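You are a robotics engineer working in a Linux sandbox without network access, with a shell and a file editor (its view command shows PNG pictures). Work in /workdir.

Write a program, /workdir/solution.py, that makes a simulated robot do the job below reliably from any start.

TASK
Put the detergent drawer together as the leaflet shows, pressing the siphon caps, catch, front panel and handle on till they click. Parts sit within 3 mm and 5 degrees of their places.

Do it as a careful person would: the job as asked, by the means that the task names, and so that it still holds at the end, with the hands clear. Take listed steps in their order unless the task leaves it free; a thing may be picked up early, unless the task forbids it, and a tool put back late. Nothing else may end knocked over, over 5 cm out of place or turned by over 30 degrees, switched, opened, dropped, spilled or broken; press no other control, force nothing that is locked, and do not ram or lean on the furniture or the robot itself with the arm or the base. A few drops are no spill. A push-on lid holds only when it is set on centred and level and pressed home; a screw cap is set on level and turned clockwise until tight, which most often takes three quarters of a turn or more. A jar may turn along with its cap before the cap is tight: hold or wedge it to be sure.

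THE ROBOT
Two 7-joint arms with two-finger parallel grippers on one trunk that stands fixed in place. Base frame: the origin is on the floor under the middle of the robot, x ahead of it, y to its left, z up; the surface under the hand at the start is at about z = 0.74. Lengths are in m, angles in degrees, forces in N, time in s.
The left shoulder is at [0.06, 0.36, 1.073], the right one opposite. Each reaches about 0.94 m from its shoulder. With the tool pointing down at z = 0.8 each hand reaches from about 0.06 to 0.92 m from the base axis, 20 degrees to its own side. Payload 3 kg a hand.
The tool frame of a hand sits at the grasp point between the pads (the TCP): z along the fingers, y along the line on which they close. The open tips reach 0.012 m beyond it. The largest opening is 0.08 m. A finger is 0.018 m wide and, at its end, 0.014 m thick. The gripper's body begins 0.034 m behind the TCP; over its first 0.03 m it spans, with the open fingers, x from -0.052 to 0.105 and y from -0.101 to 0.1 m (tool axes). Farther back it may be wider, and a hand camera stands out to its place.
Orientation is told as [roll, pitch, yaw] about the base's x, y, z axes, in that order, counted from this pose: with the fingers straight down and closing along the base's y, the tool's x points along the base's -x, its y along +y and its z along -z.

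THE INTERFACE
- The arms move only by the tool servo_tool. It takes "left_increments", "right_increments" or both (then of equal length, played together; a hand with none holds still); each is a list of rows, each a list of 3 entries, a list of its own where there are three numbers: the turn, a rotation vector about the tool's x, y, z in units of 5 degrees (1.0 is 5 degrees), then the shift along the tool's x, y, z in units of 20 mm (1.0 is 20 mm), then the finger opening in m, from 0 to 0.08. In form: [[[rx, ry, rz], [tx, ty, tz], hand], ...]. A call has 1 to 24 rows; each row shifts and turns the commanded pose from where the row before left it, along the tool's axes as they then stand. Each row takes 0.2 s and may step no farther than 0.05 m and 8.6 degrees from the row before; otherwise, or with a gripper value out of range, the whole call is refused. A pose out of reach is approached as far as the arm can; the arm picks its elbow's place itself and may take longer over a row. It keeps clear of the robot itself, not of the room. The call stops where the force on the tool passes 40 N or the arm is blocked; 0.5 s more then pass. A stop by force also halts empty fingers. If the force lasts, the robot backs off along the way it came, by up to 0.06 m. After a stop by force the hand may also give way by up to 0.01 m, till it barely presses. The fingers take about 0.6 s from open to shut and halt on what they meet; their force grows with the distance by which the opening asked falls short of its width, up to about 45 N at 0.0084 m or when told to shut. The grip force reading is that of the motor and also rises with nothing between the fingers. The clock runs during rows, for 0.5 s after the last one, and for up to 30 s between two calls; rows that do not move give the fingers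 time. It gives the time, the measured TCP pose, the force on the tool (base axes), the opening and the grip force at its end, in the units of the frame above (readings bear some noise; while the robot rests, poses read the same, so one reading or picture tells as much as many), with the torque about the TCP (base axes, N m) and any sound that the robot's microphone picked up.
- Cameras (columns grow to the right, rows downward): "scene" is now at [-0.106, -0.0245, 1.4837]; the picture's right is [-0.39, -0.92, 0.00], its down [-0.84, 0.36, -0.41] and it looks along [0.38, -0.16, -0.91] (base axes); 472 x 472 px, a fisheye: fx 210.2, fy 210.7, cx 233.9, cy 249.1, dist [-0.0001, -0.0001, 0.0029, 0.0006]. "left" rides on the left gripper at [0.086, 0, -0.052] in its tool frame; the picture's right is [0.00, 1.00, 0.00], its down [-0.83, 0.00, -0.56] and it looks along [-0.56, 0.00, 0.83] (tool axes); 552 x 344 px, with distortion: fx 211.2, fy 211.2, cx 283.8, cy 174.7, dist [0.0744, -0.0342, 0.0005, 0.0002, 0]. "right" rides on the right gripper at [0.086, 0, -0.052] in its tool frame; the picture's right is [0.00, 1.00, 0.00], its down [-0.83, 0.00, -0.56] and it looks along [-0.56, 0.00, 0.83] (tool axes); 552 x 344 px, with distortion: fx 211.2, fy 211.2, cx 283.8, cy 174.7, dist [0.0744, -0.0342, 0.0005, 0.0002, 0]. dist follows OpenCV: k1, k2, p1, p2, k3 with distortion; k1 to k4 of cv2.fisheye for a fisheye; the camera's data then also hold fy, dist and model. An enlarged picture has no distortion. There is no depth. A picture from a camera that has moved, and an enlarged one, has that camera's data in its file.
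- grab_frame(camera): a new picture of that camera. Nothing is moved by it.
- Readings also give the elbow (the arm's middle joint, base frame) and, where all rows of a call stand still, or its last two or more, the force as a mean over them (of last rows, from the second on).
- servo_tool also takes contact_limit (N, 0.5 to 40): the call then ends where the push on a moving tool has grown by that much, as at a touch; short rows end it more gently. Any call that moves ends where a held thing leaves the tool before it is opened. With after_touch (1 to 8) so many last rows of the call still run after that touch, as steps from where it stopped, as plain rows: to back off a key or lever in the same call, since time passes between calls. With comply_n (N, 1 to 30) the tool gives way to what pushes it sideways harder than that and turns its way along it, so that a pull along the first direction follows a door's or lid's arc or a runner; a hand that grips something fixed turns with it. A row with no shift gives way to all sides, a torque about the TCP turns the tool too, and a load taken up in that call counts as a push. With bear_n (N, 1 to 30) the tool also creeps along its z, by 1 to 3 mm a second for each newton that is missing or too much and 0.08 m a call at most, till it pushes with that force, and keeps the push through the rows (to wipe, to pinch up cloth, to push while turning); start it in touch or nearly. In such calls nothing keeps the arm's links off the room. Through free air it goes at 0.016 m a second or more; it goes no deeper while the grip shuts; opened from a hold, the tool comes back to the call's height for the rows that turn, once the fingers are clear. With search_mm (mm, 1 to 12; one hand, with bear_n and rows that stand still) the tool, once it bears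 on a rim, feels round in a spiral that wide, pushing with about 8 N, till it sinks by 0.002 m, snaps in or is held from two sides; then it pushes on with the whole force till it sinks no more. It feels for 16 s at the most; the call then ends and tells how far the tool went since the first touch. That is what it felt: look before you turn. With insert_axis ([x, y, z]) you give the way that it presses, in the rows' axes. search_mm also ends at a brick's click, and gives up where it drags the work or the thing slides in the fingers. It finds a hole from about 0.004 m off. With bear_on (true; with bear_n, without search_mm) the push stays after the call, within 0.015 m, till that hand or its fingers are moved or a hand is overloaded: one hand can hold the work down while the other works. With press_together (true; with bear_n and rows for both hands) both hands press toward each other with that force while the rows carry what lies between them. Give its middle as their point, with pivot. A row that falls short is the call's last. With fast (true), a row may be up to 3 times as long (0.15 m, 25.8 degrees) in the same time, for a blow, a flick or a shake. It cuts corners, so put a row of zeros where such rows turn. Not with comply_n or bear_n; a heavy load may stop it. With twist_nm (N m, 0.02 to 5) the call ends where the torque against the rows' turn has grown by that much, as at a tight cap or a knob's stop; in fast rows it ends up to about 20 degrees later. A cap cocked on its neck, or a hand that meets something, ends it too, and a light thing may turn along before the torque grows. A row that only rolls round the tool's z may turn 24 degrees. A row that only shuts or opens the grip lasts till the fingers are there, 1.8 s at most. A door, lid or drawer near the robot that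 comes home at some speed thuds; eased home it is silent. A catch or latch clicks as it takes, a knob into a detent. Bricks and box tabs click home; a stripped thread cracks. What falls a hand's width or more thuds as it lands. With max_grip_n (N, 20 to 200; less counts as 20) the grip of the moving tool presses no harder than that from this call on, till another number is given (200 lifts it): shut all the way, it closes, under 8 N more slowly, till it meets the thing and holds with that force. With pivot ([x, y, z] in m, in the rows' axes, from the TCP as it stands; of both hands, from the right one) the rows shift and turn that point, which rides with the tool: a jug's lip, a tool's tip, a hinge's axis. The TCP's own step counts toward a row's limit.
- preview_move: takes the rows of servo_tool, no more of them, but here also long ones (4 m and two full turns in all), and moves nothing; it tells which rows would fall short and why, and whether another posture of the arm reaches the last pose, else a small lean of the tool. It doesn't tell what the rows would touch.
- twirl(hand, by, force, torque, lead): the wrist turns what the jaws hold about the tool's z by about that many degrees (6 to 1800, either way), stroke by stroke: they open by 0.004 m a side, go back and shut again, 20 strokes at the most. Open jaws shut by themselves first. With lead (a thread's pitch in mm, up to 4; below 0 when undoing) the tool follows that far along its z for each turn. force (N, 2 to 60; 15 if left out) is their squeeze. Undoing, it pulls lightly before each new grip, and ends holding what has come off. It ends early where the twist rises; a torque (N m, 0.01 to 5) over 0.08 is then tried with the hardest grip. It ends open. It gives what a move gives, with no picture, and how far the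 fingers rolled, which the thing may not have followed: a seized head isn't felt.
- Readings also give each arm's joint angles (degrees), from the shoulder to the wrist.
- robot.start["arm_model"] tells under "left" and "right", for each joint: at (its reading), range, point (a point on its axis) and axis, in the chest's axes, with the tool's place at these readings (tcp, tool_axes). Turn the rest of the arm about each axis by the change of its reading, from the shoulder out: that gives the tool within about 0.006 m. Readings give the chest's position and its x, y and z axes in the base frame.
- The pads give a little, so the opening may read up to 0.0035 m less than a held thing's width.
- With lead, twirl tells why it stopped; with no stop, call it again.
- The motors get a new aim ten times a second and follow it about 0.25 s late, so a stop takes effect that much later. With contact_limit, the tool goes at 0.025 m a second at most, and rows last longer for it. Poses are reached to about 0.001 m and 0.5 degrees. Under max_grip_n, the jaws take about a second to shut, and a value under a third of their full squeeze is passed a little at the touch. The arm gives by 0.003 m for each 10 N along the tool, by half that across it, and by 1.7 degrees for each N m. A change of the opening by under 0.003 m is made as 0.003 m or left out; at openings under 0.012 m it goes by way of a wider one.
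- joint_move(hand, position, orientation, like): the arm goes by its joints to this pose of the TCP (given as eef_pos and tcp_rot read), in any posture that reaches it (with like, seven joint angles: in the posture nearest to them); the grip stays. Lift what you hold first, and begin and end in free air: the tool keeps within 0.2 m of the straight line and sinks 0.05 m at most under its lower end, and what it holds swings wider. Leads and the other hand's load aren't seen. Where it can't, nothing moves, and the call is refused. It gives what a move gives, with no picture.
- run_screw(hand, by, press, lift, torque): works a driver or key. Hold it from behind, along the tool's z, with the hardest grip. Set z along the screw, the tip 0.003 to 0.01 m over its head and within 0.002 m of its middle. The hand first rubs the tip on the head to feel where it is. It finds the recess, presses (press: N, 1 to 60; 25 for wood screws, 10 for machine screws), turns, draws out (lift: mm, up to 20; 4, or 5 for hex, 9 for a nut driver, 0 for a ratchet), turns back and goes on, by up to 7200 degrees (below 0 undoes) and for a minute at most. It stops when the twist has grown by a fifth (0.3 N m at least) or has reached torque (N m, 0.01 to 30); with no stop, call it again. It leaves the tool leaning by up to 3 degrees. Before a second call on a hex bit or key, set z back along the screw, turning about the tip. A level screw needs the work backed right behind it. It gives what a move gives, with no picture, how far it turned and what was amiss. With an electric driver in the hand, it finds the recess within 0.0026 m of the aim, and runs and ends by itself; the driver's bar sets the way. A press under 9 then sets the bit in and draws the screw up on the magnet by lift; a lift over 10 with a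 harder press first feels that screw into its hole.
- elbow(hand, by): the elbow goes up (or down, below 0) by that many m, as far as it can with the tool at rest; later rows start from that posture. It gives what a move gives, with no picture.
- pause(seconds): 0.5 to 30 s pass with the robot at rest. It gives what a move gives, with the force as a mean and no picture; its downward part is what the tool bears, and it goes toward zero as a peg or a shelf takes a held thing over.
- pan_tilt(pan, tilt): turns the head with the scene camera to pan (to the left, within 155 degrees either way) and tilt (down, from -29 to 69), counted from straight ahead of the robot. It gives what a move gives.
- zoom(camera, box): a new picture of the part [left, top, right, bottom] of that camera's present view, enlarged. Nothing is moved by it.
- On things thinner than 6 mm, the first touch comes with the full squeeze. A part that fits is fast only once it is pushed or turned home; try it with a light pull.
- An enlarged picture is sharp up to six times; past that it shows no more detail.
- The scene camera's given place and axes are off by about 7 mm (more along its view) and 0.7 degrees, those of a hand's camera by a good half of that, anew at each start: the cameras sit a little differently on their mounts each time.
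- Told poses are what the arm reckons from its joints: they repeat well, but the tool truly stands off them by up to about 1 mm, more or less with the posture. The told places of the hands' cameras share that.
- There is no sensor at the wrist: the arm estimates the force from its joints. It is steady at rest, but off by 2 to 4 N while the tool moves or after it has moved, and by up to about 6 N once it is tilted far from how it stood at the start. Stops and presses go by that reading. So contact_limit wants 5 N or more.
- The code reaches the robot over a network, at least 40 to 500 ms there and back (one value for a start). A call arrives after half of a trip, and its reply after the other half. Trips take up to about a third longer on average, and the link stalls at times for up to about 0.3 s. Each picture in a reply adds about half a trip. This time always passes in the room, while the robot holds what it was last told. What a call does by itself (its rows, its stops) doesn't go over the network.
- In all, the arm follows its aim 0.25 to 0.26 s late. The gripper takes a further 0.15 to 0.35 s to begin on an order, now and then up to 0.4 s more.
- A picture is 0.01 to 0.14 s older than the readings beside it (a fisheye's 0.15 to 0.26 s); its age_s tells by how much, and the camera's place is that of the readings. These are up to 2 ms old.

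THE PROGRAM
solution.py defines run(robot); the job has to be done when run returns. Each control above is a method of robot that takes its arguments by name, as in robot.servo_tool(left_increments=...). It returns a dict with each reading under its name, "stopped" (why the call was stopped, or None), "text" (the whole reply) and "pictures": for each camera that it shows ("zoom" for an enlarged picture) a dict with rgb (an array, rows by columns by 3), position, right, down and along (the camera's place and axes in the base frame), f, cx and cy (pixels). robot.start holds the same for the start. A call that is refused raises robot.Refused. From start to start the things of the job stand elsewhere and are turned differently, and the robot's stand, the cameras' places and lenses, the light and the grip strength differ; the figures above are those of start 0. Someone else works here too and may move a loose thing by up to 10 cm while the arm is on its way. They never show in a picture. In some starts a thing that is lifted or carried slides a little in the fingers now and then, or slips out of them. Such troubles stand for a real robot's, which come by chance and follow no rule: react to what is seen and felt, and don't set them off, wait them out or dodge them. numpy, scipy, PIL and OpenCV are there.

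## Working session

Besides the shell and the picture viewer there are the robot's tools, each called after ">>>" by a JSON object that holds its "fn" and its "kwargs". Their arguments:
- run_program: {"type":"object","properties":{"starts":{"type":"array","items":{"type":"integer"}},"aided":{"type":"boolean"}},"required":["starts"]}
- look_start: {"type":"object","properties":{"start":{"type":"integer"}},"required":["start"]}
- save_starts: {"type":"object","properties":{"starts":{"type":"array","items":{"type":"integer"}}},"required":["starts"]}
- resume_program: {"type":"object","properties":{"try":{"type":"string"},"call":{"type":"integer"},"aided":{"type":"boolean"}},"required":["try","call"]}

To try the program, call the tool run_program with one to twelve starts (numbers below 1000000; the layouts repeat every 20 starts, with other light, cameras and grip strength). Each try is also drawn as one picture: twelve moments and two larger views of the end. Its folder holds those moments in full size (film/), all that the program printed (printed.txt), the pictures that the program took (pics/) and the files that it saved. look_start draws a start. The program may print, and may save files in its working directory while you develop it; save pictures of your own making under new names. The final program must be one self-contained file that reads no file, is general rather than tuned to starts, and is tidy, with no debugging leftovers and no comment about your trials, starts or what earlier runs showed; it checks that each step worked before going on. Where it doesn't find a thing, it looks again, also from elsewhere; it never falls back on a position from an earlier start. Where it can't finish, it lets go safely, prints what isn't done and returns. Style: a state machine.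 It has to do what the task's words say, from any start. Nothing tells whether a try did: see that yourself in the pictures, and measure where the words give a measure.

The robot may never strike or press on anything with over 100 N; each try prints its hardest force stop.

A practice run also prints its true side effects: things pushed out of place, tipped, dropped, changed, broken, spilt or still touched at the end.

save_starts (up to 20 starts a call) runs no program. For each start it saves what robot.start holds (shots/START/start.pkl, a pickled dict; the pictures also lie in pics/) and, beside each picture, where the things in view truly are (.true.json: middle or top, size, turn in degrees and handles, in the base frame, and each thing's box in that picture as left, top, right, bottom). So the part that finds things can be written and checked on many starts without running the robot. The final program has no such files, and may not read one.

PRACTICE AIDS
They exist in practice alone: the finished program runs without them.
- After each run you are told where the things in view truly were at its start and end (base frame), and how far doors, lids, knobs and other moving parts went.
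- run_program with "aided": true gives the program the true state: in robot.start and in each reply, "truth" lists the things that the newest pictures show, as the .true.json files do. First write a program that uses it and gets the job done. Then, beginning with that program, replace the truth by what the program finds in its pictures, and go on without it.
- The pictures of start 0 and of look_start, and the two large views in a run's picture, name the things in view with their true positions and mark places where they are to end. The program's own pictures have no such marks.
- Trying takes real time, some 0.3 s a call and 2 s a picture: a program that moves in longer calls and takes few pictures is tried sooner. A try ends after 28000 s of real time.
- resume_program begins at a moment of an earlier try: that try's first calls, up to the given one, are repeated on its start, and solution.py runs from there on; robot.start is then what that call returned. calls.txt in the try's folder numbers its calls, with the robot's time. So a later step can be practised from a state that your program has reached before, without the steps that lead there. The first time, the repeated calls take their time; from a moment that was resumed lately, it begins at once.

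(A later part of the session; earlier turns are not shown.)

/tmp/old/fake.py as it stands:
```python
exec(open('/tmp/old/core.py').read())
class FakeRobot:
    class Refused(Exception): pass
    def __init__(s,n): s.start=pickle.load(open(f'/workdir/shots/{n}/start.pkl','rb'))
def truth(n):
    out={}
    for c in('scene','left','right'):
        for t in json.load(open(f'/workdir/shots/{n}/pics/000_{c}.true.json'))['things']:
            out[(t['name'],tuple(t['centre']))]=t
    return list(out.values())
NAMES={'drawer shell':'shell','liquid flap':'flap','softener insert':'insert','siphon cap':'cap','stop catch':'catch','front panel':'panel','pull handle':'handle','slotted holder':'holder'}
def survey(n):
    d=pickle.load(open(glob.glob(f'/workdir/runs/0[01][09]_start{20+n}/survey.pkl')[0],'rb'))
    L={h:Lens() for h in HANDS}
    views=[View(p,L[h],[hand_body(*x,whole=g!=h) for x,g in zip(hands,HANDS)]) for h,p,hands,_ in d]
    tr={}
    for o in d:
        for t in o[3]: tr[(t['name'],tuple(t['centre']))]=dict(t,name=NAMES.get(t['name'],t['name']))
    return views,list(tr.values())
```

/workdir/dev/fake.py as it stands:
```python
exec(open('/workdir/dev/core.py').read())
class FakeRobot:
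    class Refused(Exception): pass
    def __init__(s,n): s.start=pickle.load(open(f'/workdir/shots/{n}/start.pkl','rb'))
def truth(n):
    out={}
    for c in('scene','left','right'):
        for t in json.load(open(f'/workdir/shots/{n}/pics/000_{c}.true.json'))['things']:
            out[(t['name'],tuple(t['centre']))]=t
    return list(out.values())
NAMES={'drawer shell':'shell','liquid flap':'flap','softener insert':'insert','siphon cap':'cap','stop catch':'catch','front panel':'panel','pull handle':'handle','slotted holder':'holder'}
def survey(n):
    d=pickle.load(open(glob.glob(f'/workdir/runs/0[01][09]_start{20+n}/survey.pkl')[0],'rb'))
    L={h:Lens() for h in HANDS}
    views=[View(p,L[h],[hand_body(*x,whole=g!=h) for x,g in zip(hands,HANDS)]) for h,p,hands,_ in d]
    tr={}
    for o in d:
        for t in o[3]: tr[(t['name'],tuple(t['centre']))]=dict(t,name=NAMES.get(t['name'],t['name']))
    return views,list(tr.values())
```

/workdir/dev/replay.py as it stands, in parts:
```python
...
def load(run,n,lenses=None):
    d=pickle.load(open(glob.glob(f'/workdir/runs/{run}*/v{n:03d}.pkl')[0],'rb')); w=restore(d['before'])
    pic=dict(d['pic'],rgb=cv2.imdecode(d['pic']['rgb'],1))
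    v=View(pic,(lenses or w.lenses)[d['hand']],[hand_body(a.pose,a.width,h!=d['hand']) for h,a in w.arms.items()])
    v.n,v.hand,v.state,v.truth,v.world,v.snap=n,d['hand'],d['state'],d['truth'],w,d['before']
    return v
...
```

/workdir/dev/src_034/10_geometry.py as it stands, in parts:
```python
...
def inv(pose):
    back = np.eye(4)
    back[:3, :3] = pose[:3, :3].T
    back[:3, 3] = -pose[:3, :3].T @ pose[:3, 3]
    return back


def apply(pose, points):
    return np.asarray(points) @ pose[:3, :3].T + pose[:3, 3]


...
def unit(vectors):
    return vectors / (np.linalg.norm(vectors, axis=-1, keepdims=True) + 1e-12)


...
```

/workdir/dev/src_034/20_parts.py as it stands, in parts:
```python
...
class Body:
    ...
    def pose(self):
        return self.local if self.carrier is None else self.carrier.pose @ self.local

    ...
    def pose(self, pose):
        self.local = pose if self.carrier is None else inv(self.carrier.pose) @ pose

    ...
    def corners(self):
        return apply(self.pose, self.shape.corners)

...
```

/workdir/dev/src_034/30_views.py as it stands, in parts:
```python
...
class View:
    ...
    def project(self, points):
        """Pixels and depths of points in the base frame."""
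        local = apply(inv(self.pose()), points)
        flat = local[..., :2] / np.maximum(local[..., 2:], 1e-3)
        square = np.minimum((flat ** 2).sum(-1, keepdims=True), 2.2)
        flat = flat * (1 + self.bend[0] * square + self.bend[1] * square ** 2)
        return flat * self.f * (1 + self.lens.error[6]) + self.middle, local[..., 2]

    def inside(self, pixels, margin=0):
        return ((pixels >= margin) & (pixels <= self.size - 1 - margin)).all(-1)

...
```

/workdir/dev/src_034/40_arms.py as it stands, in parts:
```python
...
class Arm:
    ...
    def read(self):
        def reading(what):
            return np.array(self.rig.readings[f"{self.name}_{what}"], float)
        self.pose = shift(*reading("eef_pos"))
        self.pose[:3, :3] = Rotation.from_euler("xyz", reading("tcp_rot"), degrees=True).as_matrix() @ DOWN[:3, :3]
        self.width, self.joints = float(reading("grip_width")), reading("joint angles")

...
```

View /tmp/o.png

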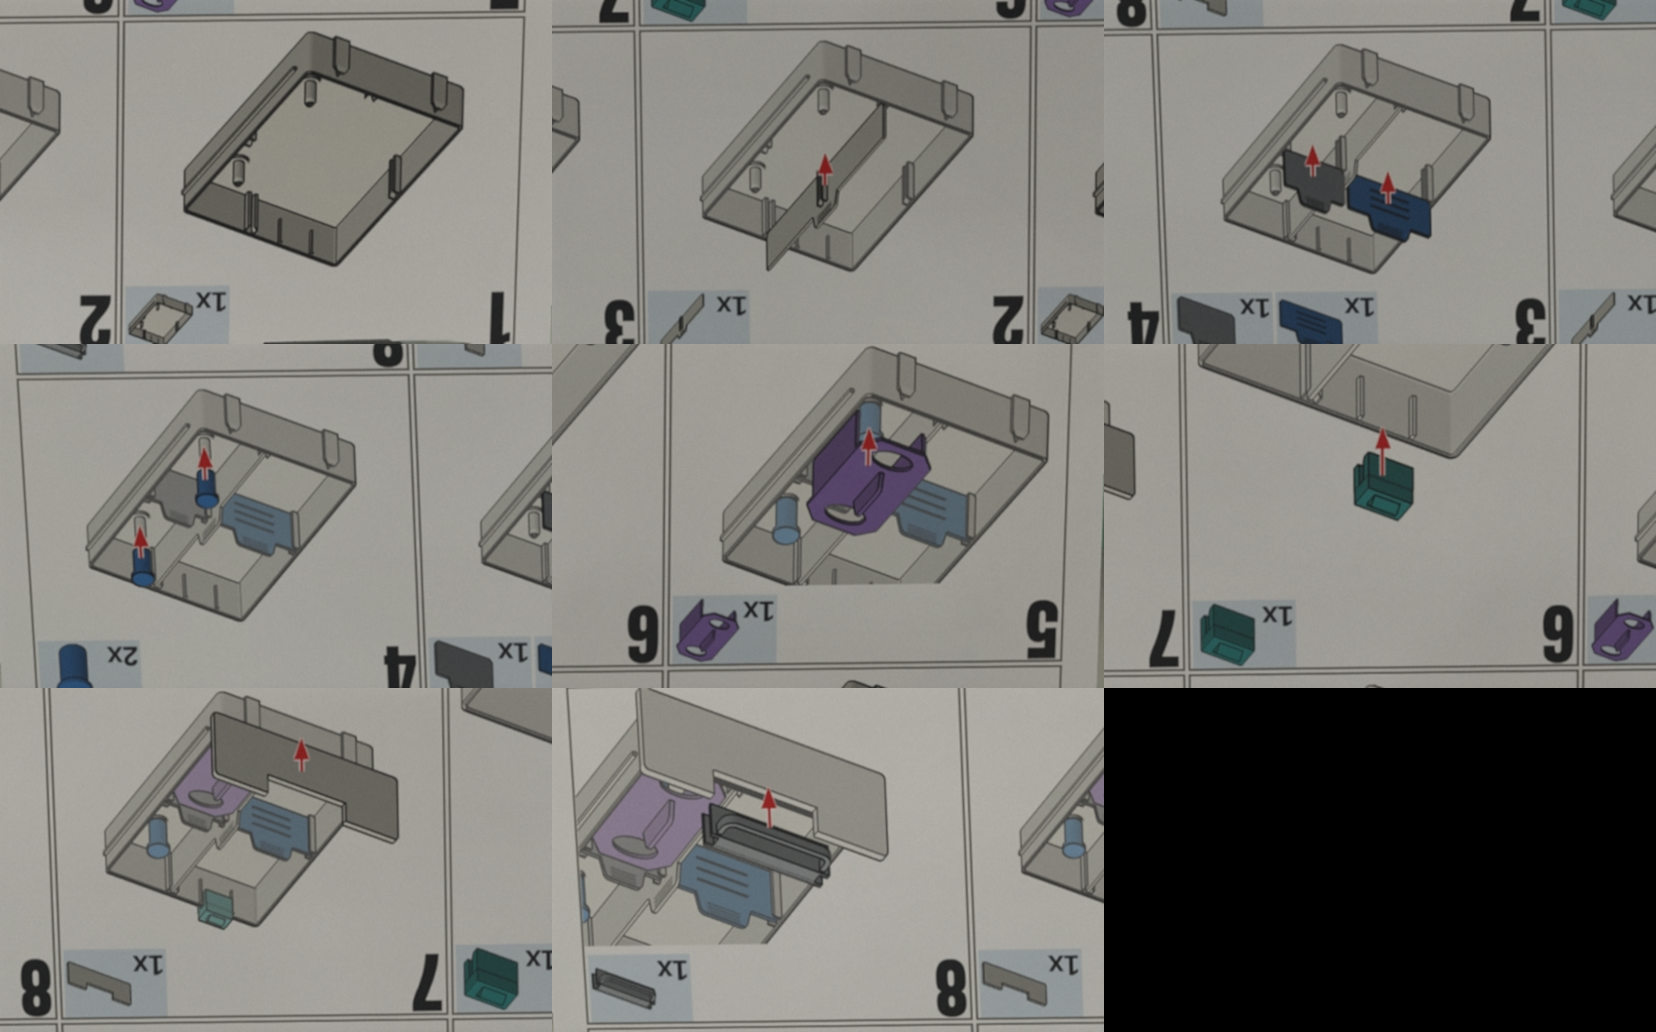

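```bash
cd /workdir && cat > /tmp/a.py <<'E'
exec(open('/workdir/dev/replay.py').read())
out={1:[], -1:[]}
for run in ('036_start221','036_start224','036_start227','036_start233','036_start225'):
    for n in range(9,26):
        v=load(run,n); p=v.world.steps[1].part
        if p is None: continue
        e=apply(inv(p.pose),v.pose()[:3,3]); px,d=v.project(p.corners())
        if v.inside(px).all() and np.ptp(px[:,0])>110 and abs(unit(e)[1])>0.4:
            lo,hi=px.min(0).astype(int),px.max(0).astype(int)
            out[int(np.sign(e[1]))].append(cv2.resize(v.rgb[lo[1]:hi[1],lo[0]:hi[0],::-1],(260,200)))
print({k:len(x) for k,x in out.items()})
k=min(4,*map(len,out.values()))
cv2.imwrite('/tmp/o.png',np.clip(np.vstack([np.hstack(x[:k]) for x in out.values()])*1.6,0,255).astype(np.uint8))
E
python3 /tmp/a.py
```

```text
{1: 5, -1: 4}
```

View /tmp/o.png

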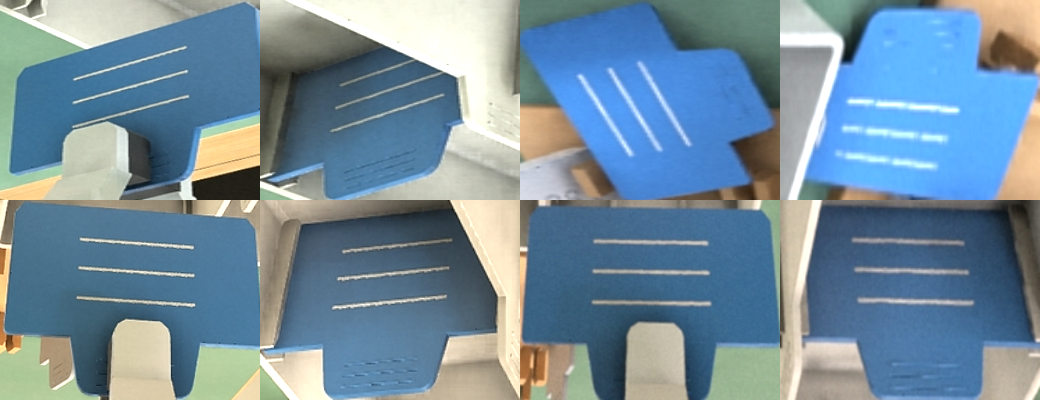

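```bash
cd /workdir && cp -r src dev/src_036 && cp solution.py /tmp/before.py && for f in src/*.py; do awk -v f=$(basename $f) 'length>120 {print substr(f,1,2)":"NR": "$0}' $f; done
```

```text
20:76:     for x, y, half, inner, high in ((-58, -55, 24, 2, 24), (57.5, -55, 23, 2, 24), (0, 0, 75, 2, 24), (0, 55, 83, 4, 34)):
20:89:     "cap": Shape([round_piece([(8, 0), (8, 29)], sides=28), round_piece([(10.5, 29), (10.5, 33)], sides=28)], BLUE, 1.5),
25:68:     "insert": Kind(SHAPES["insert"], [((0, 0, 54.5), "x", 4), ((0, 0, 24), "x", 60), ((0, 30, 36), "x", 62), ((28.4, 0, 7), "x", 3),
25:72:     "catch": Kind(SHAPES["catch"], [((0, 0, 20), "y", 16), ((0, 0, 22), "x", 28), ((0, 0, 12), "y", 16), ((0, 0, 15.5), "z", 31)],
25:73:                   rests=rests(("x", 0, 180), ("x", 90, 360), ("y", 90, 360)), entry=17, loose=8, bite=12, crown=(0, 0, 31)),
25:77:                   (0,), rests(("x", 0, 360), ("x", 90, 360), ("x", -90, 360)), stand=shift(0, 0.055, 0.01), entry=48, loose=28, bite=34,
25:79:     "handle": Kind(SHAPES["handle"], [((x, 0, 20), "y", 29) for x in (0, -25, 25)] + [((x, 0, 13), "yz", 39) for x in (-25, 25)]
25:80:                    + [((x, 8, z), axis, width) for x in (0, -32, 32) for z, axis, width in ((14, "z", 28), (7, "y", 13))],
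30:212:     return np.block([[axes * np.array([slip, max(0.6, 0.85 * cant), slip]) * MM, np.cross(turns.T, lever).T], [np.zeros((3, 3)), turns]])
30:277:     scales = block_diag(*doubts.values(), *[np.diag(LENS_SPREAD)] * len(lenses), *[np.diag(WOBBLE * v.play) for v in views])
30:281:         done = [offset_from(b, s) for b, s in zip(bodies, starts)] + [k.error for k in lenses] + [v.wobble for v in views]
35:141:         spill = np.concatenate([evidence[i, row:, column:][:len(ring), :len(ring)][ring] for i, ring in zip(used, beyond)])
35:145:     rough = sorted(((place(rest, yaw)[0], rest, yaw) for rest, yaws in kind.rests for yaw in yaws), key=lambda entry: -entry[0])
35:146:     return sorted((place(rest, yaw + by) for _, rest, yaw in rough[:12] for by in (-5, 0, 5)), key=lambda entry: -entry[0])
37:19:         share = [np.max([body.blocks(row, self.eye) for body in known], 0) for row in np.array_split(points[::2, ::2].reshape(-1, 3), 8)]
37:20:         share = np.concatenate(share).reshape(points[::2, ::2].shape[:2]).repeat(2, 0).repeat(2, 1)[:len(points), :len(points)]
37:35:             layers = [(strength * np.cos(slant - k * np.pi / self.SLANTS) ** 8).astype(np.float32) for k in range(self.SLANTS)]
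37:57:         self.grid = np.minimum(np.zeros(self.SIZE, np.float32) + np.arange(self.SIZE[2]) * self.CELL - self.FAR, self.FAR)
37:114:         centres = random.choice(spots, count, p=weights / weights.sum()) + random.normal(0, 0.1 * shape.radius, (count, 3))
37:117:         rotations = (Rotation.from_rotvec(tips) * Rotation.from_rotvec(yaws) * FACES[random.integers(24, size=count)]).as_matrix()
37:132:                 steps = random.normal(0, stride, (kept, 8, 6)) * random.uniform(0.2, 1, (kept, 8, 1)) * (np.arange(8) > 0)[:, None]
40:22:     shank = prism([(g + 6, -5), (g + 14, -5), (g + 25, -23), (g + 25, -34), (g + 10, -34), (g + 10, -20)], "x", (-10.5, 10.5))
40:116:         low, high = np.radians(np.maximum(self.limits[:, 0], [-180, -180, -180, 30, -180, -180, -360])), np.radians(self.limits[:, 1])
50:78:                 return sum(fit(Body(b.shape, b.pose), [view], spread(5, 2, 0.3, 2), known + [g for g in group if g is not b], 20)
50:90:         doubts = {body: on_mat(3, 1) for body in (self.shell, self.holder)} | dict.fromkeys(stands, spread(1, 0.5, 0.5, 0.5))
50:93:             self.holder.pose = self.holder.pose @ shift(*np.median([plate.local - stands[plate] for plate in stands], 0)[:2, 3])
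50:129:         choices = kind.distinct(spot(kind, [view], others, self.table, part.centre()), 4) + [Body(part.shape, part.pose)]
50:147:         """The step's seat as the part at this pose would take it, and how far above that it is; None if it is off its guides."""
50:157:         level = kind.distinct(spot(replace(kind, rests=[*kind.rests, *kind.falls]), views, others, self.table, place), 6)
50:172:             weigh(Body(kind.shape, about @ twist(np.r_[0, 0, 0, face]) @ shift(*-kind.shape.middle)) for face in FACES.as_rotvec())
60:11: # What the planner allows itself: the arm's strain, the hand's clearance, and how much wider than a part the fingers open.
60:56:         """The body's pose and the tool's when the fingers have raised the body so far toward them, about its lowest corner."""
60:76:     _, first, index = np.unique(np.reshape(poses, (-1, 16)).round(4) + 0.0, axis=0, return_index=True, return_inverse=True)
60:97:             pads = turn("z", spin) @ shift(*np.array(point) * MM) @ CLOSING[axis] @ DOWN @ turn("y", lean) @ turn("z", flip)
60:120:     """How far above the grip's middle the hand may stop, with its fingertips over the floor. They touch that for a thin part."""
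60:128:     """The ways to take a part that stands or lies at the pose: (hold, ease, width, room needed between the fingers, cost)."""
60:170:             return not way.tuck or all(has_room(way.tool(back), way.opening, others + [body], 0.0) for back in (TUCK, 0.045, HOVER))
60:175:                 moves += [replace(way, arm=arm, cost=way.cost + across + strain + 3 * self.misses_at(tools[i]) + 80 * way.tuck)
60:216:                     options += [(pick.cost + across + strain + (lean_of(tool) / 11) ** 2 + abs(yaw) / 400, tool, pick, seat)
60:227:         spots = np.array([(x, y, TABLE + 4 * MM) for x in np.arange(0.34, 0.8, 0.03) for y in np.arange(-0.57, 0.6, 0.03)])
60:228:         spare = np.min([body.distance(spots) for body in others] + [self.world.table.inland(spots) - 0.02], 0) - shape.radius
60:249:         """Ways to go on from these picks and set the part down in one of the attitudes, handy for its seat, the best first."""
60:250:         shape, seat, others = body.shape, (self.world.shell.pose @ step.seat)[:3, 3], self.world.obstacles(but=[step.part])
60:255:             awkward = sum(((a.distance_to(spots) - 0.56) / 0.14) ** 2 for a in (arm, finisher)) - 20 * np.minimum(spare, 0.08)
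60:257:             tries = [(cost + awkward[i], pick, resting(shape, held, *spots[i, :2], yaw), resting(shape, attitude, *spots[i, :2], yaw))
60:258:                      for cost, pick, held, attitude in self.landings(step.kind, [p for p in picks if p.arm is arm], attitudes)
60:274:         frame, leftward, up = shift(*(pick.hold + take.hold)[:3, 3] / 2), unit(theirs - mine) * pick.arm.side, -unit(mine + theirs)
60:276:         poses = np.array([shift(x, 0, TABLE + 0.24) @ turn("z", yaw) @ turn("y", roll) @ turn("x", tip) @ inv(frame) for x, yaw, roll, tip
60:285:                  for pads, width, number in pad_poses(kind, 1 if plain else None) if is_plain(pads) or (not plain and pads[2, 2] < -0.6)]
60:286:         pairs = [(pick.cost + cost + 6 * along ** 2, pick, hold, width) for pick in picks[:120] for hold, width, cost in takes
60:291:             if all(clearance(hand, giver, 0.014) > 0.012 for hand in stages) and clearance(stages[0], [Body(kind.shape, np.eye(4))]) > 2 * MM:
60:305:         moves = itertools.islice(self.set_downs(step, body, picks, kind.standing() if stops[0] == UPRIGHT else kind.lying()), 6)
60:333:         awkward = np.abs(arm.distance_to(spots) - 0.55) + 0.3 * np.linalg.norm(spots - load.centre(), axis=1) - 2 * np.minimum(spare, 0.09)
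60:334:         goals = [resting(load.shape, DOWN @ load.local, *spot[:2], yaw) for spot in spots[np.argsort(awkward)[:12]] for yaw in range(0, 360, 45)]
60:385:         ways = list(itertools.product(apply(part.pose, points[normals @ part.pose[2, :3] > 0.5]), range(0, 360, 20), (0, -30, 30)))
60:388:                 for arm in self.rig.arms for (point, _, pitch), tool, strain in zip(ways, tools, strains_with_hover(arm, tools))
60:395:         floor, lengths, lift, bearings = 2.5 * MM, (0.06, 0.12, 0.2), 0.0, [turn("z", bearing)[:3, 0] for bearing in range(0, 360, 8)]
60:418:             astray = [np.linalg.norm((point + 0.5 * (point[2] - TABLE) * bearing - part.centre())[:2]) for _, point in touches]
60:421:                 if all(has_room(tool, 0.0, others, MM) for tool in tools) and strains(move.arm, tools).max() < self.limits.strain:
60:494:             path = [pose for a, b in itertools.pairwise(stations) for pose in arm.between(a, b) + [b] * (b is up or b is over)]
60:518:                 costs[i] = fault(apply(tools[i], CAMERA_IN_TOOL)) + strain[i] + 0.5 * distance + angle / 600 + 0.15 * (i > 0)
70:147:             score = fit(part, views, slide_in(arm.pose, part, slip, swing, move.play + abs(cant) / 4), self.world.known())
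70:339:             self.move = next(self.planner.set_downs(self.moved, part, [replace(move, hold=inv(part.local))], [move.rest]), move)
70:370:         adjust({world.shell: spread(1, 0.4, 0.05, 0.5), part: slide_in(arm.pose, part, 1, 1, self.move.play)}, [whole] + views, bodies)
```

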